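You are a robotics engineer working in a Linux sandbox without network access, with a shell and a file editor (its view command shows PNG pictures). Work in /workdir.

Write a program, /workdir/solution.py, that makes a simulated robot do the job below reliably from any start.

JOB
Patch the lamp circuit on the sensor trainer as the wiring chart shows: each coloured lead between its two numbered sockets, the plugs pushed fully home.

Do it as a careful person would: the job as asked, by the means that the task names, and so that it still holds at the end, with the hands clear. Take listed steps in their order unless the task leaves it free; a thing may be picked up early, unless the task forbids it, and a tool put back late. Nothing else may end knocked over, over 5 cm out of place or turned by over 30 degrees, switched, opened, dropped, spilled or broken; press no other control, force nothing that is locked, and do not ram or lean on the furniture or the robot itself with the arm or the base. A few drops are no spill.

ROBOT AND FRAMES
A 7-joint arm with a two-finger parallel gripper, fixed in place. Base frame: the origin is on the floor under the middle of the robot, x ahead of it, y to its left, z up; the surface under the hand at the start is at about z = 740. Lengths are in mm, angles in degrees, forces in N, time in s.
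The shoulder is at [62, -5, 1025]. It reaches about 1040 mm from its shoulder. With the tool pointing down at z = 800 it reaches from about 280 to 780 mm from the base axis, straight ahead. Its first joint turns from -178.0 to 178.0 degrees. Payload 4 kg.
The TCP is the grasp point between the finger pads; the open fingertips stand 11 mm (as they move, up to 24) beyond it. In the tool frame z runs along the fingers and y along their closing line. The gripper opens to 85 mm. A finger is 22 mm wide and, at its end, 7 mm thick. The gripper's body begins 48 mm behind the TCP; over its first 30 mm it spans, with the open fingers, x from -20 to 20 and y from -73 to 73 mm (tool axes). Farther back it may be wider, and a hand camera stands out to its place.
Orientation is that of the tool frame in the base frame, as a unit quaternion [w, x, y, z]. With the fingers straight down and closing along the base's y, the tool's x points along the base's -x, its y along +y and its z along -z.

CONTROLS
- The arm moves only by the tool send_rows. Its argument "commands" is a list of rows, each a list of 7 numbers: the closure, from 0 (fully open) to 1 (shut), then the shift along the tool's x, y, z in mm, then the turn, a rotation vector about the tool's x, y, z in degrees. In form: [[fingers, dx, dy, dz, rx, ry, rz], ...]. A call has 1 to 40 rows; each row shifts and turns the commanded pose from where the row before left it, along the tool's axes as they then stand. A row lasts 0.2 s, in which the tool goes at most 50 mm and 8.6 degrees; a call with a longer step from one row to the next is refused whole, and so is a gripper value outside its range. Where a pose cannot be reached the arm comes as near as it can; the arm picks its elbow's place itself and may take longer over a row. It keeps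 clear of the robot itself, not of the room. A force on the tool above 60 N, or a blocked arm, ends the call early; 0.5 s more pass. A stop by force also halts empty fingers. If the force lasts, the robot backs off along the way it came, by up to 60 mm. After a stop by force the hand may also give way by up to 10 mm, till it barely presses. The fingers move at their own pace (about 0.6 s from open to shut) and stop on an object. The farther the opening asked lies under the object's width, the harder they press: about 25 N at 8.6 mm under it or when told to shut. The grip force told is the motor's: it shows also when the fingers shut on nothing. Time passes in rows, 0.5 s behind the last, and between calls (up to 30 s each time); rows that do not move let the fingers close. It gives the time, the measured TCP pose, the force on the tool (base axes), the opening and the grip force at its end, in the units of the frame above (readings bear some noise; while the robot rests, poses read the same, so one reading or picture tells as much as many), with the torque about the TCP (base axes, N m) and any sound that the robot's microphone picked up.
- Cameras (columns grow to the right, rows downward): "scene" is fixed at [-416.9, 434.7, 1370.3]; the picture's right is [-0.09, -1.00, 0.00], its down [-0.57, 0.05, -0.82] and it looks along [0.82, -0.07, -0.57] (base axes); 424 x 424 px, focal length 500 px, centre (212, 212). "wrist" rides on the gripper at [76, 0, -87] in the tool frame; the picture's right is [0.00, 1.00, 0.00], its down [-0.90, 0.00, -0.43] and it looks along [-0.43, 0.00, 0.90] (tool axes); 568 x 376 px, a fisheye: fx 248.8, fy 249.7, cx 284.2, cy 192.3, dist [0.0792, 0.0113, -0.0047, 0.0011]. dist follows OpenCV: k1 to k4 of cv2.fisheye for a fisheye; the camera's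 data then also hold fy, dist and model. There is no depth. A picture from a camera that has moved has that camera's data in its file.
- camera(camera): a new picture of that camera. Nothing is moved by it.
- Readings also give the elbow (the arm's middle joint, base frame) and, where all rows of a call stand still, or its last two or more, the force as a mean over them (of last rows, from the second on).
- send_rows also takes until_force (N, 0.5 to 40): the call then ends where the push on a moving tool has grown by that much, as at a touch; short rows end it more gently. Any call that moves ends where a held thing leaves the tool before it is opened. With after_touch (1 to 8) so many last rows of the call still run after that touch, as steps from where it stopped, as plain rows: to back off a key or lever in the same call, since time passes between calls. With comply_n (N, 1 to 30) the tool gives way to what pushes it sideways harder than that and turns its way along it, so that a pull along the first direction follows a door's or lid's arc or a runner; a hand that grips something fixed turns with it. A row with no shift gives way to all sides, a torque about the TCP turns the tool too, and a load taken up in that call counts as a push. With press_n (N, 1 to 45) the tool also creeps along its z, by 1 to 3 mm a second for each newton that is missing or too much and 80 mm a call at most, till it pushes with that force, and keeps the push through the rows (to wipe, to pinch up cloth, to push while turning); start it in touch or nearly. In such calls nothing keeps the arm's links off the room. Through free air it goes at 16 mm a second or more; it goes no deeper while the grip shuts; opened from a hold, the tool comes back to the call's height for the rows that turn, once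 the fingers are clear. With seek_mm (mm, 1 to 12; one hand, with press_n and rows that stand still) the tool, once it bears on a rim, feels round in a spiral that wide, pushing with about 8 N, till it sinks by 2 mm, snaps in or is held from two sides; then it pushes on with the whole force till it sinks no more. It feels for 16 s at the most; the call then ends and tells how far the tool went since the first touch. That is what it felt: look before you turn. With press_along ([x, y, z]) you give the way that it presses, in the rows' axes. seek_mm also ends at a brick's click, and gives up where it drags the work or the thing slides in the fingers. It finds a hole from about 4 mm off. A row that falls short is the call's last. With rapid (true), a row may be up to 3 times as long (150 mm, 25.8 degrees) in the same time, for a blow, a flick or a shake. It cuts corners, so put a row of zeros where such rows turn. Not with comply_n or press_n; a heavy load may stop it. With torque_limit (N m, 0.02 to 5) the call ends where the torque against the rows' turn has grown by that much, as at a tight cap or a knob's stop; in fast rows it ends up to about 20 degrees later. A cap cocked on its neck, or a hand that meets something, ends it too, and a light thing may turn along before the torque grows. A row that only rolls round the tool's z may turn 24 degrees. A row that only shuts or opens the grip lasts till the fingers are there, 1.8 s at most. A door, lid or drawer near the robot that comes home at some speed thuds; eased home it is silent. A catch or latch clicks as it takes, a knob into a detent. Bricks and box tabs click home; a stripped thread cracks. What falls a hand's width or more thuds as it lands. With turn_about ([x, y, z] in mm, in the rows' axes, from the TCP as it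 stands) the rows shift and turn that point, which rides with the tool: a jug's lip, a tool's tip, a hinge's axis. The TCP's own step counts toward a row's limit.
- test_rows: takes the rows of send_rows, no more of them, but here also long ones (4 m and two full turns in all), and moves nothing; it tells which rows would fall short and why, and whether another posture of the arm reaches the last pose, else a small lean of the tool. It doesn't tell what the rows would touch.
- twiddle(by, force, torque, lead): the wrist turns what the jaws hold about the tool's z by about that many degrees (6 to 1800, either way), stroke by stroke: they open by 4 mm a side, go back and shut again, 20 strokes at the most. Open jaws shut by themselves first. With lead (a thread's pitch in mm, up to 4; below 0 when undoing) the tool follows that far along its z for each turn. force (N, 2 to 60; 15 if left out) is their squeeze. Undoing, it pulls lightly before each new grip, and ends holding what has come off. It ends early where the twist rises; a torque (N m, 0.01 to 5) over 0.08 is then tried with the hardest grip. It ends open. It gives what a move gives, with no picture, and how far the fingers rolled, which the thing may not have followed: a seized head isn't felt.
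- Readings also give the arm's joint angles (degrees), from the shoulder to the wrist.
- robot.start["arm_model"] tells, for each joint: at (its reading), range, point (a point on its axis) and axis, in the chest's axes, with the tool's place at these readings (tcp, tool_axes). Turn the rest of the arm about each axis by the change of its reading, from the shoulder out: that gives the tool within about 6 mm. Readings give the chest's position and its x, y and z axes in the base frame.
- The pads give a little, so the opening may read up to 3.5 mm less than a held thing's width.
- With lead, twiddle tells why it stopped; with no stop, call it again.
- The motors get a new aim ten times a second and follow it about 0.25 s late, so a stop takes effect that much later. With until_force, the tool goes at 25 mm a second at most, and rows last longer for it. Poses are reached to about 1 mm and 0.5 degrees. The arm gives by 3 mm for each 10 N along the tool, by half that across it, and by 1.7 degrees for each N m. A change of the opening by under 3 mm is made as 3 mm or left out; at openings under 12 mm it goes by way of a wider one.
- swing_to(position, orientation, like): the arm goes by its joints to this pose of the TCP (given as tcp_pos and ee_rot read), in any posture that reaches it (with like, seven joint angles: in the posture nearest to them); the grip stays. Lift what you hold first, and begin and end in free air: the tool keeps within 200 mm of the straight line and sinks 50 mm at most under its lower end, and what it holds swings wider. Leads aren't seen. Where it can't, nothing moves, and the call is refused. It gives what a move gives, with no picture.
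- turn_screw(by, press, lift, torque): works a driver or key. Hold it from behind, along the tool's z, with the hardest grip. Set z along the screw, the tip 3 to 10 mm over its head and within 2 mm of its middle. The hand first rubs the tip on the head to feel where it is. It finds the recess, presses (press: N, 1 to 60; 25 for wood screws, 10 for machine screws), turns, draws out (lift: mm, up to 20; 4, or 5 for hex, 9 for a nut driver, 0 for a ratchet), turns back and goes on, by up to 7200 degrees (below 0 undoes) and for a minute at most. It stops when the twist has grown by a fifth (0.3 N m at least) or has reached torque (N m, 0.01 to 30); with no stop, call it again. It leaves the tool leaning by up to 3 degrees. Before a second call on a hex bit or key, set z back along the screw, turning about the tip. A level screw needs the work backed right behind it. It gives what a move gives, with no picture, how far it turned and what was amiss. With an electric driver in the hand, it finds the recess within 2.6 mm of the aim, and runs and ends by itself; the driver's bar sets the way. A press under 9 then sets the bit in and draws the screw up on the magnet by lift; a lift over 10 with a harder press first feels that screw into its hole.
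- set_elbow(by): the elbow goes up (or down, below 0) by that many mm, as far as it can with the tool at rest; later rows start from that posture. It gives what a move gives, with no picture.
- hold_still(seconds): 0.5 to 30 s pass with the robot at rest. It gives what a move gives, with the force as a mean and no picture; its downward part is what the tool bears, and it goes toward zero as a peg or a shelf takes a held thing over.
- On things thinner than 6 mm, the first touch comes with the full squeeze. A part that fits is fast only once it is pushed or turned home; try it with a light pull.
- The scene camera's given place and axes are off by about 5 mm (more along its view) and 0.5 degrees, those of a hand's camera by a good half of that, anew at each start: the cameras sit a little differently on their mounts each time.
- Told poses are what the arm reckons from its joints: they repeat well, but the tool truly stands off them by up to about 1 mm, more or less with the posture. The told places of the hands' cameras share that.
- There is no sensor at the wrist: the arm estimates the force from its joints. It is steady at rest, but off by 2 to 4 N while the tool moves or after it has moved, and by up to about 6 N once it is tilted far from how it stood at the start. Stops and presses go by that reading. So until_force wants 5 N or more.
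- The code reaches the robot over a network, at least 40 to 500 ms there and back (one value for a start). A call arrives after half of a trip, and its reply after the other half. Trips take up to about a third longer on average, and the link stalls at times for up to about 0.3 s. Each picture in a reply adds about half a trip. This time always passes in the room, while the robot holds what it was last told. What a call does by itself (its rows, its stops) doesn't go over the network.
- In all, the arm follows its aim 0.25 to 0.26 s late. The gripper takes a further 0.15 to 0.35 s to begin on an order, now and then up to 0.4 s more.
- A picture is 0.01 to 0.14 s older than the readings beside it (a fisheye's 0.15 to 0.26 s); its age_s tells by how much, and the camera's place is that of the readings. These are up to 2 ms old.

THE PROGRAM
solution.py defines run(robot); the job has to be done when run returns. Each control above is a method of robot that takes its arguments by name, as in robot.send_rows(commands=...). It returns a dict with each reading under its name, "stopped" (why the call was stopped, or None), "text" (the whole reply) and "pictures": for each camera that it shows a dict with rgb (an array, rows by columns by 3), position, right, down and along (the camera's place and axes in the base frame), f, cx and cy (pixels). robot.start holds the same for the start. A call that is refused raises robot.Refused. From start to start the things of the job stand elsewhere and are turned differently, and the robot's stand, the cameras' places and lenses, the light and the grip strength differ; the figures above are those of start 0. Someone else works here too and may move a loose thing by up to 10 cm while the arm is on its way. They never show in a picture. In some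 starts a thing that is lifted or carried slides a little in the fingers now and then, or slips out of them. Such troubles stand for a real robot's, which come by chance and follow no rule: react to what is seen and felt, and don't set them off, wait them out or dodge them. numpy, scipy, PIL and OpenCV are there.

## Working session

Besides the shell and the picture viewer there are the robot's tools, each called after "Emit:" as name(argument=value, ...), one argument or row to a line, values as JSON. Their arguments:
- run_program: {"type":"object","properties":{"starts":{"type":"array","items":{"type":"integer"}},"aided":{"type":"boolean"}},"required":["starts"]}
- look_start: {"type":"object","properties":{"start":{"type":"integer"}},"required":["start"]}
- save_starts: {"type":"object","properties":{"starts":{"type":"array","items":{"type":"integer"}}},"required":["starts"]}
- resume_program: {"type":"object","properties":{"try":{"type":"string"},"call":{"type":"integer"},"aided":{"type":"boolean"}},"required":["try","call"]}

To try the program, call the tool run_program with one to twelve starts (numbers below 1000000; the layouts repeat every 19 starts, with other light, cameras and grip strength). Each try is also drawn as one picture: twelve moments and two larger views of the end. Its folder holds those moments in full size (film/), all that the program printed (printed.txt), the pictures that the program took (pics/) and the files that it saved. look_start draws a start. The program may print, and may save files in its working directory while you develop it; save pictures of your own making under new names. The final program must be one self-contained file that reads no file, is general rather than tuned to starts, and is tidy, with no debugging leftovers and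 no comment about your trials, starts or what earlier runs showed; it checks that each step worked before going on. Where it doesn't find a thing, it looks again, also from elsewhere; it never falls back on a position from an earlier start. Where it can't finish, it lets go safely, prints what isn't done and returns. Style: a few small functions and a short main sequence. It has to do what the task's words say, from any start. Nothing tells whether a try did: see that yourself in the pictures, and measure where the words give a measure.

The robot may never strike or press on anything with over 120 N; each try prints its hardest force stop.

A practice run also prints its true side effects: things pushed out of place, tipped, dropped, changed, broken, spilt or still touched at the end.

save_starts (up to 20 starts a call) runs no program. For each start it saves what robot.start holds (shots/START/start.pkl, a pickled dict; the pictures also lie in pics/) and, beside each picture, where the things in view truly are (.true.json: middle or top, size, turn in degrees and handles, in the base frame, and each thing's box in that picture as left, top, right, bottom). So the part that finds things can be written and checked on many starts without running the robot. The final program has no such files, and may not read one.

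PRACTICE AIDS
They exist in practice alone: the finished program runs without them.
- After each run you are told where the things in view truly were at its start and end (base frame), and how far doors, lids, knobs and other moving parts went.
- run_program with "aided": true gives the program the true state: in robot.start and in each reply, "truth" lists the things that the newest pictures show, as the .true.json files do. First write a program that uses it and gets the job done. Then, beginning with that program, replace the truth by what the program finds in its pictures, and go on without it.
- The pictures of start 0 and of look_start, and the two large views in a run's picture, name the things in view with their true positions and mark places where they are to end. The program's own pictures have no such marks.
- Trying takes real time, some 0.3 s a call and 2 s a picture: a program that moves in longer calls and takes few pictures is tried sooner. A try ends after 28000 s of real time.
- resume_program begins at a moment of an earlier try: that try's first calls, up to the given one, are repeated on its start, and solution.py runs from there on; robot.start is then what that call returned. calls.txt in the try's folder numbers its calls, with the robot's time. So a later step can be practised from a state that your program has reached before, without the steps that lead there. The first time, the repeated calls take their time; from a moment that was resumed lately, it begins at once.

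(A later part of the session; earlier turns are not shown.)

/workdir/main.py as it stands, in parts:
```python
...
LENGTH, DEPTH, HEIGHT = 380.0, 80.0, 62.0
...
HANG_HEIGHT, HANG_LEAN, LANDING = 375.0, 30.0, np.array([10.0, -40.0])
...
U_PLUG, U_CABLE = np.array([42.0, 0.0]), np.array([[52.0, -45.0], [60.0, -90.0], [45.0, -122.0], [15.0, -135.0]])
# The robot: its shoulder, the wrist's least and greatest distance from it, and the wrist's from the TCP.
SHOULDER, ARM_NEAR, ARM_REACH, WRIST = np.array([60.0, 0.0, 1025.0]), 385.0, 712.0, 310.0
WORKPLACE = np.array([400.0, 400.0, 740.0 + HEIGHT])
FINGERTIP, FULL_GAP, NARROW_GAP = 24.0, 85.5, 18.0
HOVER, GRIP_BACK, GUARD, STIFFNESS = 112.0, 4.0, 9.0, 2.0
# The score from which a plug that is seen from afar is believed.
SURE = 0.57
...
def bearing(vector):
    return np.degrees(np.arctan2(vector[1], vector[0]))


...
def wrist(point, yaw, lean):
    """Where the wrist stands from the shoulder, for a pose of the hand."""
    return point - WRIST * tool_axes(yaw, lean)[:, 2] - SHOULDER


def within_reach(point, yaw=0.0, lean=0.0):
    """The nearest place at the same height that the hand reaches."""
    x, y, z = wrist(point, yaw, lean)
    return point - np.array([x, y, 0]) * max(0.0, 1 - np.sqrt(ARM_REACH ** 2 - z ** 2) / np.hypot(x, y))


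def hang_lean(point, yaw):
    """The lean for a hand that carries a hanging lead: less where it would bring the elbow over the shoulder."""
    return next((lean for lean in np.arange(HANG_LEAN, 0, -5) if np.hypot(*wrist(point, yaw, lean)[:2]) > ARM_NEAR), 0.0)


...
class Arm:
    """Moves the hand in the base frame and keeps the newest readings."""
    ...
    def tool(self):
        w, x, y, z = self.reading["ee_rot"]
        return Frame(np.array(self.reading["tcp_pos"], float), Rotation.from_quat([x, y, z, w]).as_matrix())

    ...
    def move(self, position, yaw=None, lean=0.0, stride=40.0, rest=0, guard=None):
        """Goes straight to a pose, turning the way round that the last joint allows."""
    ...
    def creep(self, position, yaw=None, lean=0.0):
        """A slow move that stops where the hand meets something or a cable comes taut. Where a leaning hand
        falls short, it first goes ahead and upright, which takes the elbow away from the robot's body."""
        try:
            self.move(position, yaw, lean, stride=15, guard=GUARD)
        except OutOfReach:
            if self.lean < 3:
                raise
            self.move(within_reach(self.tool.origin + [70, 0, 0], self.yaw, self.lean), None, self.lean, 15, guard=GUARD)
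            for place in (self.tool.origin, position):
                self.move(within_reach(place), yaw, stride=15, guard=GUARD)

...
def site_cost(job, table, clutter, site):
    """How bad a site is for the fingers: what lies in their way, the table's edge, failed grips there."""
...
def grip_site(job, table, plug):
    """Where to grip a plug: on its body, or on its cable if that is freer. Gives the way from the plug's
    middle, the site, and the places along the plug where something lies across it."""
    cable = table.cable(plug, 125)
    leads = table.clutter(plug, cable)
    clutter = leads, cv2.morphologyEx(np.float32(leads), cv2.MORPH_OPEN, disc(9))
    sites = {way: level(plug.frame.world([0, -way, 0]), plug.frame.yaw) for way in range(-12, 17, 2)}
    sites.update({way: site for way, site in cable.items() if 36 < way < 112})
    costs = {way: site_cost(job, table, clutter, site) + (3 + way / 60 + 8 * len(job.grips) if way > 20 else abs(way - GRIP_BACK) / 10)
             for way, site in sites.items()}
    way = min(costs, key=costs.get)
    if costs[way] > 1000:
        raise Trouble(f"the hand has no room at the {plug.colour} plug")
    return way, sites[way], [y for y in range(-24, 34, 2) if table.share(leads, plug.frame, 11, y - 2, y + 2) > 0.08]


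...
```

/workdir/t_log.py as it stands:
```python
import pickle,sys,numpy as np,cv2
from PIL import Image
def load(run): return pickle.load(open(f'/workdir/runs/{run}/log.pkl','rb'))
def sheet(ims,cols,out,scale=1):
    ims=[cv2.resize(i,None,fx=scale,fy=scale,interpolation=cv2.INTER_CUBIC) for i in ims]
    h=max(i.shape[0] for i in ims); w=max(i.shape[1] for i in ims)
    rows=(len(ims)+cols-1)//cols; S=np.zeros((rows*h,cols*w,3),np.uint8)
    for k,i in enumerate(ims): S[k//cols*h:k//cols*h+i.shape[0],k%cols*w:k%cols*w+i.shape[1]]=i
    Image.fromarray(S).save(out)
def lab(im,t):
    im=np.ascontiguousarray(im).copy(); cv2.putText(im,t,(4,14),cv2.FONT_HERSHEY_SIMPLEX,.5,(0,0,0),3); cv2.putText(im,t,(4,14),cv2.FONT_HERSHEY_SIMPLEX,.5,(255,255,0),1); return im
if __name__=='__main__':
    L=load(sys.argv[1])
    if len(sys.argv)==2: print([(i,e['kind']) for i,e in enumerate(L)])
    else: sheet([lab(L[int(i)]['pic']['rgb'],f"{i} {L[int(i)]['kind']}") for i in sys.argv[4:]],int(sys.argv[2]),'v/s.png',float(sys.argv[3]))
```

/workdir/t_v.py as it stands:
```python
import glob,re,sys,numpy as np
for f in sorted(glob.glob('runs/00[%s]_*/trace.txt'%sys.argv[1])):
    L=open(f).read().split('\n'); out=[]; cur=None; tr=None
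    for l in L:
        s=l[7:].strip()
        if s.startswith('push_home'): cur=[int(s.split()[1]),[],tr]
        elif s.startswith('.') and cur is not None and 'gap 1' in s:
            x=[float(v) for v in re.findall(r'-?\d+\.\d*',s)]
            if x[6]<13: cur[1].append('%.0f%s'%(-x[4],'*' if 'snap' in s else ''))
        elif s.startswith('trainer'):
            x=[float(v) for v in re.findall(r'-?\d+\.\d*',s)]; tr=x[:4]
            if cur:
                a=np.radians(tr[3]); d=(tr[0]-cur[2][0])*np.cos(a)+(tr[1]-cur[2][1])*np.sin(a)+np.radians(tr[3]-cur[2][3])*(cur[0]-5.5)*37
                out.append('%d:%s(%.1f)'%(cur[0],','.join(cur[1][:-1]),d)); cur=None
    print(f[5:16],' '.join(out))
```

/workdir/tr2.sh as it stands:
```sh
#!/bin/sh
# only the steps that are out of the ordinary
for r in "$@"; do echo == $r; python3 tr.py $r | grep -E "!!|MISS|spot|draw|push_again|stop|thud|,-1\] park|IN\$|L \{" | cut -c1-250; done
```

```bash
cd /workdir; ./tr2.sh $(cd runs; ls -d 017_*) | cut -c1-230; sed -i "s/runs\/00\[%s\]_\*/runs\/%s_*/" t_v.py; python3 t_v.py 017
```

```text
== 017_start114
147: #9 [blue(-33,-146,-88° 0.91)] ch[(-33,-146,-88° ,-1] #10 site[54,F(-87.3,-142.2,-98°),.] draw_cable stop
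== 017_start115
252: #18 [black(-2,-111,-54° 0.84)] ch[(-2,-111,-54° ,-1] #19 site[4,F(-5.2,-114.5,-54°),[]] took[[4.5,0.0,19.9],True] up6 #20 #21 hand[4.5,-1.0,19.9] IN
297: #22 L {6} push_again snap
== 017_start117
== 017_start118
326: #25 [red(103,-108,-62° 0.81)] ch[(103,-108,-62° ,-1] #26 site[12,F(91.7,-112.8,-64°),[2,4,6,8,10]] took[[11.2,0.0,20.4],False] spot[36.0,-200.0]
360: #27 [red(35,-188,-26° 0.86)] ch[(35,-188,-26° ,-1] #28 site[4,F(33.6,-190.4,-25°),[12,14,16]] took[[3.3,0.0,19.9],False] spot[12.0,-200.0]
== 017_start120
232: #15 #16 #17 [black(395,-144,-18° 0.87),black(307,-149,-2° 0.82)] ch[(307,-149,-2° ,1] land[-3.5,-114.0] #18 site[4,F(307.1,-153.7,-2°),[]] took[[3.5,0.0,19.1],True] lay_far_end ^30 ^15 ^15 up2 #19 #20 hand[1.9,-0.2,19.1] IN
322: #21 L {2} push_again snap
== 017_start121
290: #23 [red(48,-100,9° 0.92),red(107,-90,6° 0.78)] ch[(48,-100,9° ,1] land[70.5,-114.0] #24 site[4,F(48.3,-103.9,10°),[]] took[[4.1,0.0,20.4],True] lay_far_end ^15 ^20 ^20 up4 #25 #26 hand[1.9,0.8,20.4] IN
354: #27 L {4} push_again snap
== 017_start123
274: #20 [black(-26,-102,-44° 0.88)] ch[(-26,-102,-44° ,-1] #21 site[4,F(-29.2,-104.8,-44°),[]] stop took[[5.2,0.0,20.0],True] up6 #22 #23 hand[4.3,-0.5,20.0] IN snap
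572: #45 [purple(170,-129,-62° 0.74)] ch[(170,-129,-62° ,-1] #46 site[4,F(165.7,-129.0,-59°),[]] took[[4.4,0.0,20.0],True] up10 #47 #48 hand[3.2,-0.9,20.0] IN
618: #49 L {10} push_again snap
== 017_start124
== 017_start126
147: #11 [blue(38,-73,-58° 0.62)] ch[(38,-73,-58° ,1] #12 site[-12,F(42.9,-67.5,-56°),[]] stop took[[-12.7,0.0,25.0],False] spot[0.0,-158.0] stop
184: #13 [blue(-1,-158,-30° 0.78)] ch[(-1,-158,-30° ,-1] #14 site[4,F(-4.2,-162.1,-30°),[16,18,20]] took[[2.9,0.0,19.9],False] spot[18.0,-86.0]
573: #46 #47 [purple(-236,-186,80° 0.98),purple(-202,-104,66° 0.75)] ch[(-236,-186,80° ,1] land[181.5,-114.0] #48 site[4,F(-230.5,-187.1,80°),[]] took[[3.7,0.0,20.1],True] lay_far_end ^30 stop !!lay_far_end a move was stopped: sto
628: #49 #50 [purple(-233,-182,10° 0.96),purple(-185,-196,16° 0.89)] ch[(-233,-182,10° ,1] land[181.5,-114.0] #51 site[-4,F(-233.6,-179.4,10°),[]] took[[-3.2,0.0,19.9],False] lay_far_end ^30 stop !!lay_far_end a move was stopped: 
685: #52 #53 [purple(-236,-183,-8° 0.95),purple(-186,-212,-8° 0.89)] ch[(-186,-212,-8° ,-1] park[-128.0,-200.0] #54 site[4,F(-187.0,-216.4,-6°),[]] took[[4.6,0.0,19.9],True] lay_far_end ^30 ^30 ^30
830: #61 [purple(181,-101,-48° 0.72)] ch[(181,-101,-48° ,-1] #62 site[4,F(178.1,-104.9,-48°),[]] took[[3.7,0.0,19.8],True] up10 #63 #64 hand[3.7,-1.3,19.8] IN
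874: #65 L {10} push_again snap
== 017_start128
459: #26 #27 [red(395,-189,-30° 0.98),red(333,-175,-6° 0.82)] ch[(333,-175,-6° ,1] land[70.5,-114.0] #28 site[4,F(333.5,-179.2,-4°),[]] took[[4.0,0.0,20.3],True] lay_far_end ^30 ^30 ^30 up4 #29 #30 hand[1.5,-0.0,20.3] MISS spot[-3
== 017_start131
== 017_start132
430: #39 [purple(-255,-19,-33° 0.72),purple(-307,12,-30° 0.71)] ch[(-255,-19,-33° ,-1] park[-40.0,-200.0] #40 site[4,F(-256.4,-20.4,-32°),[]] took[[3.5,0.0,19.3],True] lay_far_end ^30 ^15 ^15
017_start11 1:18,16*(0.5) 3:11*(0.3) 2:19,22,19*(1.3) 6:12*(-0.1) 4:13*(-0.1) 8:10*(-0.0) 5:18,18*(0.1) 9:12*(-0.0) 7:20,17*(0.5) 10:14*(-0.5)
017_start11 1:10*(0.4) 3:14*(-0.2) 2:19,19,18*(4.2) 6:23,28(-0.1) 6:8*(0.1) 4:13*(0.1) 8:13*(0.2) 5:14*(-0.2) 9:17,18*(2.9) 7:12*(0.3) 10:18,15*(0.3)
017_start11 1:12*(0.1) 3:17*(0.0) 2:12*(-0.0) 6:20*(0.3) 4:13*(-0.2) 8:18*(0.2) 5:17*(-0.1) 9:17*(-0.1) 7:17*(0.4) 10:17*(-0.1)
017_start11 1:12*(0.2) 3:15*(0.2) 2:9*(-0.1) 6:12*(0.9) 4:13*(-1.0) 8:14*(0.1) 5:14*(-0.2) 9:11*(0.2) 7:11*(0.0) 10:11*(0.3)
017_start12 1:11*(-0.5) 3:12*(0.1) 2:19,20,20,9(17.2) 2:13,13*(-0.1) 6:12*(-0.0) 4:11*(0.1) 8:14*(-0.0) 5:13*(-0.4) 9:14*(0.4) 7:19,24,21*(1.0) 10:11*(0.2)
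017_start12 1:11*(-0.3) 3:12*(0.1) 2:23,23,17*(2.5) 6:20,17*(0.1) 4:22,27(0.2) 4:8*(-0.2) 8:12*(0.1) 5:12*(-0.2) 9:19,18*(0.7) 7:11*(0.2) 10:12*(-0.1)
017_start12 1:11*(-0.1) 3:11*(0.1) 2:15*(-0.3) 6:11*(0.1) 4:12*(-0.1) 8:13*(0.1) 5:13*(0.1) 9:13*(-0.3) 7:16*(0.3) 10:20,20,20,6(16.8) 10:9*(0.1)
017_start12 1:14*(0.2) 3:14*(-0.0) 2:14*(-0.2) 6:22,21*(0.7) 4:12*(-0.5) 8:14*(0.1) 5:13*(0.1) 9:15*(0.0) 7:16*(-0.0) 10:14*(0.2)
017_start12 1:14*(0.0) 3:10*(0.1) 2:13*(0.1) 6:14*(-0.0) 4:14*(0.0) 8:14*(0.3) 5:18*(-0.3) 9:17*(0.3) 7:12*(-0.3) 10:17,17,7,12(16.4) 10:12,10*(-0.1)
017_start12 1:17*(0.4) 3:13*(-0.3) 2:16*(-0.0) 6:13*(-0.1) 4:14*(-0.4) 8:14*(0.4) 5:12*(0.0) 9:14*(0.0) 7:16*(-0.1) 10:12*(0.2)
017_start13 1:12*(0.3) 3:12*(-0.2) 2:17,15*(0.8) 6:13*(-0.2) 4:13*(0.1) 8:11*(0.1) 5:12*(-0.2) 9:13*(0.1) 7:14*(0.0) 10:13*(0.2)
017_start13 1:13*(0.4) 3:13*(-0.2) 2:12*(-0.1) 6:12*(-0.1) 4:12*(0.2) 8:13*(0.2) 5:13*(0.3) 9:13*(-0.7) 7:13*(-0.1) 10:12*(0.3)
```

```bash
cd /workdir; python3 tr.py 017_start126 | cut -c1-250; python3 - <<'X'
from t_log import *
import glob
for r in sorted(glob.glob('runs/017_*')):
    L=load(r[5:]); J=np.array([e['reading']['joint angles'] for e in L])
    print(r[5:],'j1',J[:,0].min(),J[:,0].max(),'j2',J[:,1].min(),J[:,1].max(),'j3',J[:,2].min(),J[:,2].max())
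X
```

```text
 #0 #1 #2
18: #3 #4 [black(-184,-97,4° 0.92),black(-124,-94,1° 0.76)] ch[(-184,-97,4° ,1] park[328.0,-104.0] #5 site[4,F(-183.9,-101.5,4°),[]] took[[3.5,0.0,20.0],True] lay_far_end ^30 ^30 ^30
100: #6 #7 [blue(-30,-106,11° 0.75),blue(31,-104,8° 0.74)] ch[(-30,-106,11° ,1] #8 site[4,F(-29.0,-110.9,10°),[]] took[[3.6,0.0,19.8],True] up1 #9 #10 hand[2.4,-1.3,19.8] IN snap
147: #11 [blue(38,-73,-58° 0.62)] ch[(38,-73,-58° ,1] #12 site[-12,F(42.9,-67.5,-56°),[]] stop took[[-12.7,0.0,25.0],False] spot[0.0,-158.0] stop
184: #13 [blue(-1,-158,-30° 0.78)] ch[(-1,-158,-30° ,-1] #14 site[4,F(-4.2,-162.1,-30°),[16,18,20]] took[[2.9,0.0,19.9],False] spot[18.0,-86.0]
218: #15 [blue(16,-81,-8° 0.73)] ch[(16,-81,-8° ,-1] #16 site[4,F(15.1,-87.6,-8°),[]] took[[3.2,0.0,19.7],True] up3 #17 #18 hand[3.2,-1.0,19.7] IN snap
259: #19 #20 #21 [black(284,-100,-0° 0.85),black(364,-106,-17° 0.82)] ch[(284,-100,-0° ,1] land[26.5,-84.0] #22 site[4,F(284.1,-104.8,-1°),[]] took[[3.7,0.0,19.6],True] lay_far_end ^30 ^30 ^30 up2 #23 #24 hand[3.6,-1.0,19.6] IN snap
340: #25 [black(22,-84,-54° 0.77)] ch[(22,-84,-54° ,1] #26 site[4,F(18.5,-86.6,-53°),[]] took[[4.1,0.0,19.8],True] up6 #27 #28 hand[4.1,-0.5,19.8] IN snap
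381: #29 [red(25,-153,-123° 0.89),red(-5,-174,-108° 0.87)] ch[(25,-153,-123° ,1] land[70.5,-114.0] #30 site[4,F(21.0,-149.4,-122°),[]] took[[3.8,0.0,19.9],True] lay_far_end ^25 ^30 ^30 up4 #31 #32 hand[5.6,-0.6,19.9] IN snap
448: #33 [red(37,-78,-28° 0.86)] ch[(37,-78,-28° ,-1] #34 site[4,F(34.8,-81.9,-28°),[]] took[[4.8,0.0,19.9],True] up8 #35 #36 hand[4.9,-1.3,19.9] IN snap
488: #37 #38 [green(168,-64,6° 0.85),green(229,-59,2° 0.83)] ch[(168,-64,6° ,1] #39 site[4,F(169.3,-68.5,6°),[]] took[[3.5,0.0,19.7],True] up5 #40 #41 hand[0.4,-1.5,19.7] IN snap
535: #42 [green(147,-84,-62° 0.65)] ch[(147,-84,-62° ,-1] #43 site[4,F(138.2,-86.6,-57°),[]] took[[4.6,0.0,20.0],True] up9 #44 #45 hand[3.7,-1.2,20.0] IN snap
573: #46 #47 [purple(-236,-186,80° 0.98),purple(-202,-104,66° 0.75)] ch[(-236,-186,80° ,1] land[181.5,-114.0] #48 site[4,F(-230.5,-187.1,80°),[]] took[[3.7,0.0,20.1],True] lay_far_end ^30 stop !!lay_far_end a move was stopped: stopped in row 16: the 
628: #49 #50 [purple(-233,-182,10° 0.96),purple(-185,-196,16° 0.89)] ch[(-233,-182,10° ,1] land[181.5,-114.0] #51 site[-4,F(-233.6,-179.4,10°),[]] took[[-3.2,0.0,19.9],False] lay_far_end ^30 stop !!lay_far_end a move was stopped: stopped in row 19: t
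685: #52 #53 [purple(-236,-183,-8° 0.95),purple(-186,-212,-8° 0.89)] ch[(-186,-212,-8° ,-1] park[-128.0,-200.0] #54 site[4,F(-187.0,-216.4,-6°),[]] took[[4.6,0.0,19.9],True] lay_far_end ^30 ^30 ^30
746: #55 #56 #57 [purple(-158,-219,14° 0.96),purple(-85,-195,0° 0.90)] ch[(-158,-219,14° ,1] land[181.5,-114.0] #58 site[4,F(-156.3,-224.2,14°),[]] took[[3.2,0.0,19.7],True] lay_far_end ^30 ^30 ^30 up7 #59 #60 hand[2.3,-0.9,19.7] IN snap
830: #61 [purple(181,-101,-48° 0.72)] ch[(181,-101,-48° ,-1] #62 site[4,F(178.1,-104.9,-48°),[]] took[[3.7,0.0,19.8],True] up10 #63 #64 hand[3.7,-1.3,19.8] IN
874: #65 L {10} push_again snap
894: #66
017_start114 j1 -7.3 98.7 j2 11.5 48.2 j3 -40.0 42.2
017_start115 j1 27.9 79.2 j2 28.9 64.8 j3 -17.9 27.9
017_start117 j1 31.8 80.3 j2 28.8 64.2 j3 -0.1 30.7
017_start118 j1 25.5 85.3 j2 26.2 60.0 j3 -18.9 34.2
017_start120 j1 17.7 90.5 j2 10.9 46.5 j3 -19.8 41.1
017_start121 j1 -6.2 57.2 j2 17.2 49.3 j3 -35.5 19.5
017_start123 j1 38.0 98.7 j2 9.1 48.5 j3 6.1 60.6
017_start124 j1 11.8 65.2 j2 28.3 61.9 j3 -6.3 30.6
017_start126 j1 25.9 93.7 j2 27.5 64.4 j3 -6.4 45.5
017_start128 j1 34.7 91.5 j2 31.6 66.3 j3 16.9 57.0
017_start131 j1 5.1 53.7 j2 13.8 53.4 j3 -35.4 13.4
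017_start132 j1 26.4 89.3 j2 22.5 56.4 j3 -12.0 40.7
```

```bash
cd /workdir; python3 tr.py 017_start126 590 690 v; ls runs/017_start126/film; grep -E " (59[0-9]|60[0-9]|61[0-9])\.[0-9] s" runs/017_start126/calls.txt
```

```text
599 take  -> [[3.7,0.0,20.1],True]
599 lay_far_end [181.5,-114.0] 1
599 hang_lean [186.4,582.2,1113.9] 37.70 -> 30.00
609 . [-231.1 -188.5  250.6] F [-0.6 -0.5 -2.1] gap 11.2 stopped in row 16: the arm was blocked (
609 !! lay_far_end a move was stopped: stopped in row 16: the arm was blocked (arm near the robot's body); the commanded pose is now t
609 let_go
610 put_down [-230.5,-187.1]
628 survey
630 pic 49
630 trainer [476.4 513.7 800.9] 37.73 plugged [1,2,3,4,5,6,8,9] loose set()
630 in_the_way purple -> None
635 pic 50
635 find_plugs purple -> [purple(-233,-182,10° 0.96),purple(-185,-196,16° 0.89)]
635 choose_plug [purple(-233,-182,10° 0.96),purple(-185,-196,16° 0.89)] -> [purple(-233,-182,10° 0.96),1]
635 landing_spot purple(-233,-182,10° 0.96) purple(-185,-196,16° 0.89) -> [181.5,-114.0]
635 plug_in purple(-233,-182,10° 0.96) 7 [181.5,-114.0]
635 take purple(-233,-182,10° 0.96)
638 pic 51
638 grip_site purple(-233,-183,10° 0.98) -> [-4,F(-233.6,-179.4,10°),[]]
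652 take  -> [[-3.2,0.0,19.9],False]
652 lay_far_end [181.5,-114.0] 1
652 hang_lean [190.9,588.1,1113.9] 37.73 -> 30.00
664 . [-233.9 -180.9  298.3] F [ 0.5 -2.4 -2.4] gap 10.8 stopped in row 19: the arm was blocked (
664 !! lay_far_end a move was stopped: stopped in row 19: the arm was blocked (arm near the robot's body); the commanded pose is now t
664 let_go
665 put_down [-233.6,-179.4]
685 survey
687 pic 52
687 trainer [476.5 514.  800.9] 37.71 plugged [1,2,3,4,5,6,8,9] loose set()
687 in_the_way purple -> None

00_0s.png
01_26s.png
02_84s.png
03_110s.png
04_157s.png
05_200s.png
06_287s.png
07_368s.png
08_521s.png
09_652s.png
10_850s.png
11_897s.png
242 591.5 s send_rows
243 594.0 s send_rows
244 595.5 s send_rows
245 599.1 s send_rows
246 608.6 s send_rows
247 610.1 s send_rows
248 619.3 s send_rows
```

View /workdir/runs/017_start126/film.png

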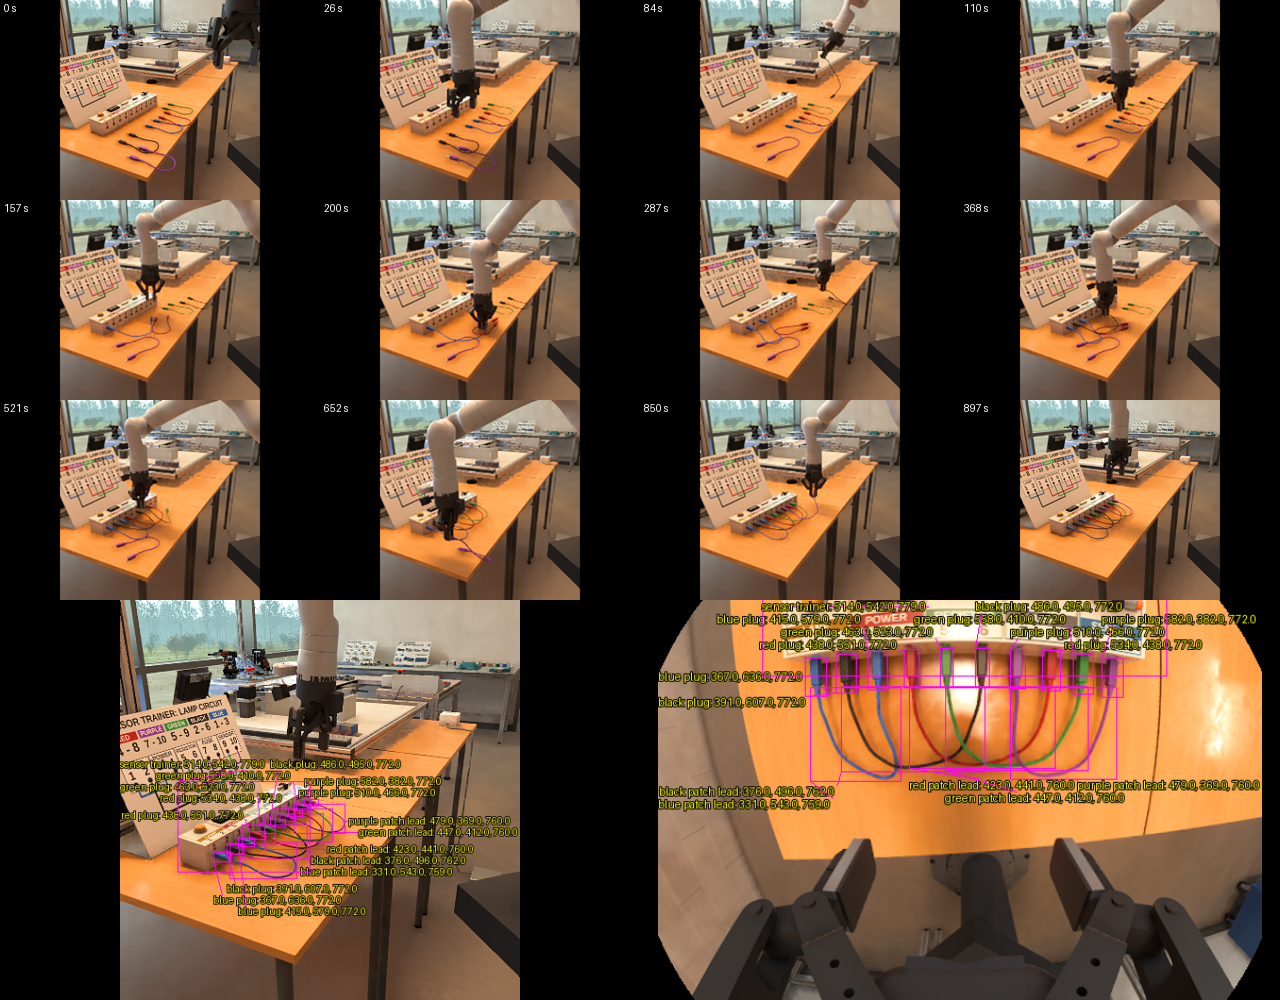

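```bash
cd /workdir; cp main.py main_v6.py; { cat main.py; cat <<'X'

def run(robot):
    arm = Arm(robot)
    for x, y in ((186, 582), (142, 543), (100, 508), (75, 447), (124, 386), (204, 360), (215, 512), (216, 690)):
        line = "%d,%d:" % (x, y)
        for lean in (30, 15, 0):
            try:
                arm.move(np.array([330., 420, 970]), 42, 5)
                arm.move(np.array([x, y, 860.]), 42, 0)
            except Trouble as t:
                line += " [hover %s]" % str(t)[-30:]
            try:
                arm.move(within_reach(np.array([x, y, 1115.]), 42, lean), 42, lean, stride=25)
                r = "ok"
            except Trouble as t:
                r = "BLOCK" if "block" in str(t) else "BODY" if "body" in arm.reading["text"] else "SHORT"
                r += "@%.0f" % arm.tool.origin[2]
            line += " | %d %s %s e%s" % (lean, r, np.round(arm.reading["joint angles"][:3]).astype(int).tolist(), np.round(arm.reading["elbow"][:2]).astype(int).tolist())
            with suppress(Trouble): arm.move(arm.tool.origin + [60, 0, -60], 42, 0)
        print(line.replace(", ", ","))
X
} > solution.py; python3 -c "import solution"
```

```text
(no output)
```

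Emit:
run_program(
  starts=[126],
  aided=true,
)

```text
start 126: the program ran to its end; ended at 222 s after 96 calls; force stops 0; side effects: none; picture: runs/018_start126/film.png
truly, at the start (base frame, mm): red patch lead middle [382.0, 324.0, 744.0]; red plug middle [437.0, 394.0, 746.0], turned -60.0 degrees; red plug middle [476.0, 352.0, 745.0], turned -55.0 degrees; purple patch lead middle [138.0, 497.0, 742.0]; purple plug middle [180.0, 581.0, 745.0], turned -45.0 degrees; purple plug middle [223.0, 539.0, 746.0], turned -45.0 degrees; green patch lead middle [486.0, 260.0, 743.0]; green plug middle [531.0, 343.0, 745.0], turned -48.0 degrees; green plug middle [572.0, 298.0, 745.0], turned -48.0 degrees; black patch lead middle [241.0, 520.0, 743.0]; black plug middle [289.0, 601.0, 745.0], turned -49.0 degrees; black plug middle [328.0, 556.0, 745.0], turned -49.0 degrees; blue patch lead middle [334.0, 385.0, 745.0]; blue plug middle [376.0, 473.0, 745.0], turned -44.0 degrees; blue plug middle [414.0, 427.0, 745.0], turned -41.0 degrees
truly, at the end (base frame, mm): red patch lead middle [382.0, 324.0, 744.0]; red plug middle [437.0, 394.0, 746.0], turned -60.0 degrees; red plug middle [476.0, 352.0, 745.0], turned -55.0 degrees; purple patch lead middle [138.0, 497.0, 742.0]; purple plug middle [180.0, 581.0, 745.0], turned -45.0 degrees; purple plug middle [223.0, 539.0, 746.0], turned -45.0 degrees; green patch lead middle [486.0, 260.0, 743.0]; green plug middle [531.0, 343.0, 745.0], turned -48.0 degrees; green plug middle [572.0, 298.0, 745.0], turned -48.0 degrees; black patch lead middle [241.0, 520.0, 743.0]; black plug middle [289.0, 601.0, 745.0], turned -49.0 degrees; black plug middle [328.0, 556.0, 745.0], turned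 -49.0 degrees; blue patch lead middle [334.0, 385.0, 745.0]; blue plug middle [376.0, 473.0, 745.0], turned -44.0 degrees; blue plug middle [414.0, 427.0, 745.0], turned -41.0 degrees; sensor trainer middle [507.0, 537.0, 779.0], turned -52.0 degrees
186,582: | 30 ok [97,23,14] e[45,164] | 15 ok [87,31,9] e[77,219] | 0 ok [79,43,5] e[120,280]
142,543: | 30 ok [96,18,3] e[51,130] | 15 ok [88,24,2] e[71,174] | 0 ok [81,35,0] e[103,236]
100,508: | 30 BLOCK@1007 [95,22,3] e[51,155] | 15 ok [95,19,4] e[53,140] | 0 ok [87,28,3] e[75,195]
75,447: | 30 BLOCK@1093 [75,10,-36] e[86,68] | 15 ok [73,14,-30] e[94,90] | 0 ok [70,20,-28] e[116,132]
124,386: | 30 ok [72,-2,-27] e[60,-21] | 15 ok [72,4,-18] e[73,21] | 0 ok [71,11,-12] e[91,73]
204,360: | 30 ok [71,-7,-10] e[48,-51] | 15 ok [73,1,-1] e[66,3] | 0 ok [72,10,6] e[88,70]
215,512: | 30 ok [97,13,16] e[54,99] | 15 ok [87,22,15] e[73,155] | 0 ok [80,32,15] e[106,222]
216,690: | 30 ok [94,41,24] e[45,279] | 15 ok [89,45,31] e[72,301] | 0 ok [85,44,31] e[91,295]
```

```bash
cd /workdir; cat > t_z.py <<'X'
import glob,re,sys,numpy as np
rows=[]
for f in sorted(glob.glob('runs/00[89]_*/trace.txt')+glob.glob('runs/01[27]_*/trace.txt')):
    cur=None
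    for l in open(f):
        s=l[7:].strip()
        x=[float(v) for v in re.findall(r'-?\d+\.\d*',s)]
        if s.startswith('take  ->') and x: exp=x
        if s.startswith('feel_into') and '->' not in s: cur=dict(run=f[5:-10],sock=int(s.split()[1]),hold=x,exp=exp,feel=[],push=[],snap=[]); ph='feel'
        elif s.startswith('push_home') and cur: ph='push'
        elif s.startswith('.') and cur and len(x)>6 and x[6]<14: cur[ph].append(x[:6]); cur['snap'].append('snap' in s)
        elif s.startswith('survey') and cur:
            if cur['push']: rows.append(cur)
            cur=None
print(len(rows))
def feat(c):
    p=np.array(c['push']); f=np.array(c['feel']); h=c['hold']
    return [h[0]-c['exp'][0],h[1],h[2],f[0][2],f[-1][2]-f[0][2],p[-1][2]-f[0][2],f[-1][0]-f[0][0],-f[-1][4],f[-1][5],f[-1][3],-p[0][4],p[0][5],p[0][3],p[-1][5]]
names='dx hy hz z0 dz dzend du Ff Ffz Ffu Fp Fpz Fpu Fendz'.split()
G={'easy':[],'hard':[],'jam':[]}
for c in rows:
    k='jam' if not any(c['snap']) else 'easy' if len(c['push'])==2 else 'hard'
    G[k].append(feat(c))
    if k=='jam': print(c['run'],c['sock'],np.round(feat(c),1).tolist())
print('     ',*['%6s'%n for n in names])
for k,v in G.items(): print(k,len(v)); print(' mean',*['%6.1f'%x for x in np.mean(v,0)]); print(' std ',*['%6.1f'%x for x in np.std(v,0)])
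X
python3 t_z.py
```

```text
477
008_start57 1 [-1.0, -0.9, 19.0, -10.9, -1.0, -0.4, -0.2, 6.2, -0.6, 3.9, 16.2, 2.9, 5.4, -1.4]
008_start74 10 [-2.4, -0.4, 19.7, -10.3, -2.0, -2.5, 0.1, 3.1, -2.4, 0.2, 13.9, -0.8, 0.3, -6.0]
009_start76 6 [-0.6, 0.4, 19.2, -10.9, -2.6, -2.7, -0.5, 8.1, -5.8, 0.0, 24.0, 0.5, 1.0, -7.5]
009_start78 7 [-1.2, -0.7, 20.2, -9.1, -1.9, -1.6, -0.5, 7.4, -2.2, 0.4, 23.4, 5.0, -1.1, -2.3]
009_start79 6 [-1.3, -0.8, 19.6, -9.9, 0.3, 0.2, -0.2, 8.5, 3.1, 1.6, 29.8, 9.8, 2.0, -1.0]
012_start109 7 [-0.8, -1.1, 19.8, -10.0, -1.8, -1.5, -1.0, 8.3, -2.6, -0.0, 28.4, 3.9, -0.4, -7.4]
012_start98 7 [-2.2, -1.0, 19.8, -10.3, -1.7, -1.4, -0.1, 8.9, -0.8, 1.2, 27.2, 5.2, 1.4, -5.9]
017_start115 6 [0.0, -1.0, 19.9, -10.1, -1.3, -0.5, 0.4, 6.7, -3.6, 1.1, 22.9, 3.4, 1.9, -5.0]
017_start120 2 [-1.6, -0.2, 19.1, -11.1, 0.8, -0.1, -0.1, 6.2, -3.7, -0.9, 19.2, 0.8, -1.1, -7.1]
017_start121 4 [-2.2, 0.8, 20.4, -9.1, -3.1, -2.4, -0.6, 6.6, -2.3, 0.7, 21.8, 4.8, 0.5, -2.2]
017_start123 10 [-1.2, -0.9, 20.0, -10.2, -1.2, -1.2, 0.0, 5.1, -0.1, 0.8, 20.3, 5.6, -0.4, -2.4]
017_start126 10 [0.0, -1.3, 19.8, -10.9, -0.3, -0.2, -0.5, 4.3, -3.7, -0.3, 17.3, 2.1, 0.0, -4.1]
          dx     hy     hz     z0     dz  dzend     du     Ff    Ffz    Ffu     Fp    Fpz    Fpu  Fendz
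easy 433
 mean   -1.3    0.0   19.7  -10.4    0.1    0.0   -0.1    3.9    0.1   -0.0   12.6    3.2    0.3   -1.2
 std     0.8    0.8    0.5    0.7    0.5    0.5    0.5    1.6    1.6    1.4    1.7    1.6    1.9    1.6
hard 32
 mean   -1.4   -0.3   19.5  -10.5    0.2   -0.3   -0.1    5.0   -0.3    0.5   18.9    4.5    1.0   -3.0
 std     1.0    0.8    0.4    0.6    0.9    0.8    0.5    1.8    2.4    1.4    1.9    2.2    2.2    2.6
jam 12
 mean   -1.2   -0.6   19.7  -10.2   -1.3   -1.2   -0.3    6.6   -2.1    0.7   22.0    3.6    0.8   -4.4
 std     0.8    0.6    0.4    0.6    1.1    1.0    0.4    1.7    2.2    1.2    4.7    2.7    1.7    2.3
```

```bash
cd /workdir; python3 - <<'X'
s=open('main.py').read()
def rep(a,b):
    global s
    assert s.count(a)==1,(s.count(a),a)
    s=s.replace(a,b)
rep('''    """The lean for a hand that carries a hanging lead: less where it would bring the elbow over the shoulder."""
    return next((lean for lean in np.arange(HANG_LEAN, 0, -5) if np.hypot(*wrist(point, yaw, lean)[:2]) > ARM_NEAR), 0.0)
''','''    """The lean of a hand that carries a hanging lead: less where it would bring the wrist near the shoulder
    or beside it, so that the arm stays clear of the robot's body."""
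    for lean in np.arange(HANG_LEAN, 0, -5):
        place = wrist(point, yaw, lean)
        if np.hypot(*place[:2]) > ARM_NEAR and abs(bearing(place)) < ARM_ASIDE:
            return lean
    return 0.0
''')
rep('''# The robot: its shoulder, the wrist's least and greatest distance from it, and the wrist's from the TCP.
SHOULDER, ARM_NEAR, ARM_REACH, WRIST = np.array([60.0, 0.0, 1025.0]), 385.0, 712.0, 310.0
WORKPLACE = np.array([400.0, 400.0, 740.0 + HEIGHT])
FINGERTIP, FULL_GAP, NARROW_GAP = 24.0, 85.5, 18.0
HOVER, GRIP_BACK, GUARD, STIFFNESS = 112.0, 4.0, 9.0, 2.0
''','''# The arm: its shoulder, and the wrist's least and greatest distance and greatest bearing from there.
SHOULDER, ARM_NEAR, ARM_REACH, ARM_ASIDE = np.array([60.0, 0.0, 1025.0]), 385.0, 712.0, 80.0
# The hand: how far the wrist stands behind the TCP and the shut fingertips beyond it, and two openings.
WRIST, FINGERTIP, FULL_GAP, NARROW_GAP = 310.0, 24.0, 85.5, 18.0
# The hand's height over a plug before it goes down, and how far behind the plug's middle it grips.
HOVER, GRIP_BACK = 112.0, 4.0
# The force that stops a careful move, and the force for each mm by which the hand is held back.
GUARD, STIFFNESS = 9.0, 2.0
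# The middle of the area in which the trainer's top is looked for.
WORKPLACE = np.array([400.0, 400.0, 740.0 + HEIGHT])
''')
rep('''    costs = {way: site_cost(job, table, clutter, site) + (3 + way / 60 + 8 * len(job.grips) if way > 20 else abs(way - GRIP_BACK) / 10)
             for way, site in sites.items()}
''','''    costs = {way: site_cost(job, table, clutter, site)
             + (3 + way / 60 + 8 * len(job.grips) if way > 20 else abs(way - GRIP_BACK) / 10)
             for way, site in sites.items()}
''')
rep('''            self.move(within_reach(self.tool.origin + [70, 0, 0], self.yaw, self.lean), None, self.lean, 15, guard=GUARD)
''','''            ahead = within_reach(self.tool.origin + [70, 0, 0], self.yaw, self.lean)
            self.move(ahead, lean=self.lean, stride=15, guard=GUARD)
''')
open('main.py','w').write(s)
X
awk 'length>120' main.py; python3 -m pyflakes main.py 2>&1 | head; cp main.py solution.py; cp main.py main_v7.py; python3 - <<'X'
from solution import *
for p in ((186,582),(142,543),(100,508),(216,690),(280,698),(286,396),(600,100)):
    p=np.array([*p,1115.]); l=hang_lean(p,42); print(p,l,within_reach(p,42,l).round())
X
sed -n '/    def move/,/    def lower/p;/^def let_go/,/^def work/p' solution.py
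```

```text
        leads = np.maximum(bodies[plug.colour] * (1 - own), other_colours(bodies, plug.colour) - self.leads[plug.colour])
    for eye, yaw, lean in (((0, 0, 340), 0, 30), ((-50, 30, 190), 80, 0), ((50, 30, 190), -80, 0), ((0, 0, 200), 0, 10)):
python3.13: No module named pyflakes
[ 186.  582. 1115.] 5.0 [ 186.  582. 1115.]
[ 142.  543. 1115.] 0.0 [ 142.  543. 1115.]
[ 100.  508. 1115.] 0.0 [ 100.  508. 1115.]
[ 216.  690. 1115.] 10.0 [ 203.  619. 1115.]
[ 280.  698. 1115.] 30.0 [ 280.  698. 1115.]
[ 286.  396. 1115.] 10.0 [ 286.  396. 1115.]
[ 600.  100. 1115.] 30.0 [ 600.  100. 1115.]
    def move(self, position, yaw=None, lean=0.0, stride=40.0, rest=0, guard=None):
        """Goes straight to a pose, turning the way round that the last joint allows."""
        tool, joint = self.tool, self.reading["joint angles"][6]
        swing = 0.0 if yaw is None else wrap(yaw - self.yaw)
        if abs(swing) > 20:
            twist = joint + wrap(self.yaw - bearing(tool.origin) - joint)
            swing = wrap(yaw - bearing(position)) - twist + wrap(bearing(position) - bearing(tool.origin))
        shift = position - tool.origin
        count = int(max(np.linalg.norm(shift) / stride, np.hypot(swing, lean - self.lean) / 7.5)) + 1
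        axes, steps = tool.axes, []
        for part in np.arange(1, count + 1) / count:
            after = tool_axes(self.yaw + part * swing, self.lean + part * (lean - self.lean))
            steps.append(np.r_[shift @ axes / count, Rotation.from_matrix(axes.T @ after).as_rotvec(degrees=True)])
            axes = after
        self.send(steps, rest, guard)
        if distance(self.tool.origin, position) > 8:
            raise OutOfReach("a place is out of reach")

    def creep(self, position, yaw=None, lean=0.0):
        """A slow move that stops where the hand meets something or a cable comes taut. Where a leaning hand
        falls short, it first goes ahead and upright, which takes the elbow away from the robot's body."""
        try:
            self.move(position, yaw, lean, stride=15, guard=GUARD)
        except OutOfReach:
            if self.lean < 3:
                raise
            ahead = within_reach(self.tool.origin + [70, 0, 0], self.yaw, self.lean)
            self.move(ahead, lean=self.lean, stride=15, guard=GUARD)
            for place in (self.tool.origin, position):
                self.move(within_reach(place), yaw, stride=15, guard=GUARD)

    def lower(self, z):
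def let_go(job):
    """After a step that failed: lays what the hand carries where it lay, or else below, and raises the hand."""
    arm = job.arm
    at_socket = job.trainer.local(arm.tool.origin)[1] > -STICK_OUT and job.height < 70
    if arm.gap == 0 and arm.opening > 1 and job.height > FINGERTIP + 10 and not at_socket:
        with suppress(Trouble):
            arm.creep(arm.tool.origin + max(100 - job.height, 0) * UP)
        u, n = job.table.place(arm.tool.origin)
        for place in (job.table.place(job.grips[-1]), (u, min(n, -70))):
            with suppress(Trouble):
                return put_down(job, place)
    with suppress(Trouble):
        release(job)


def work(job):
```

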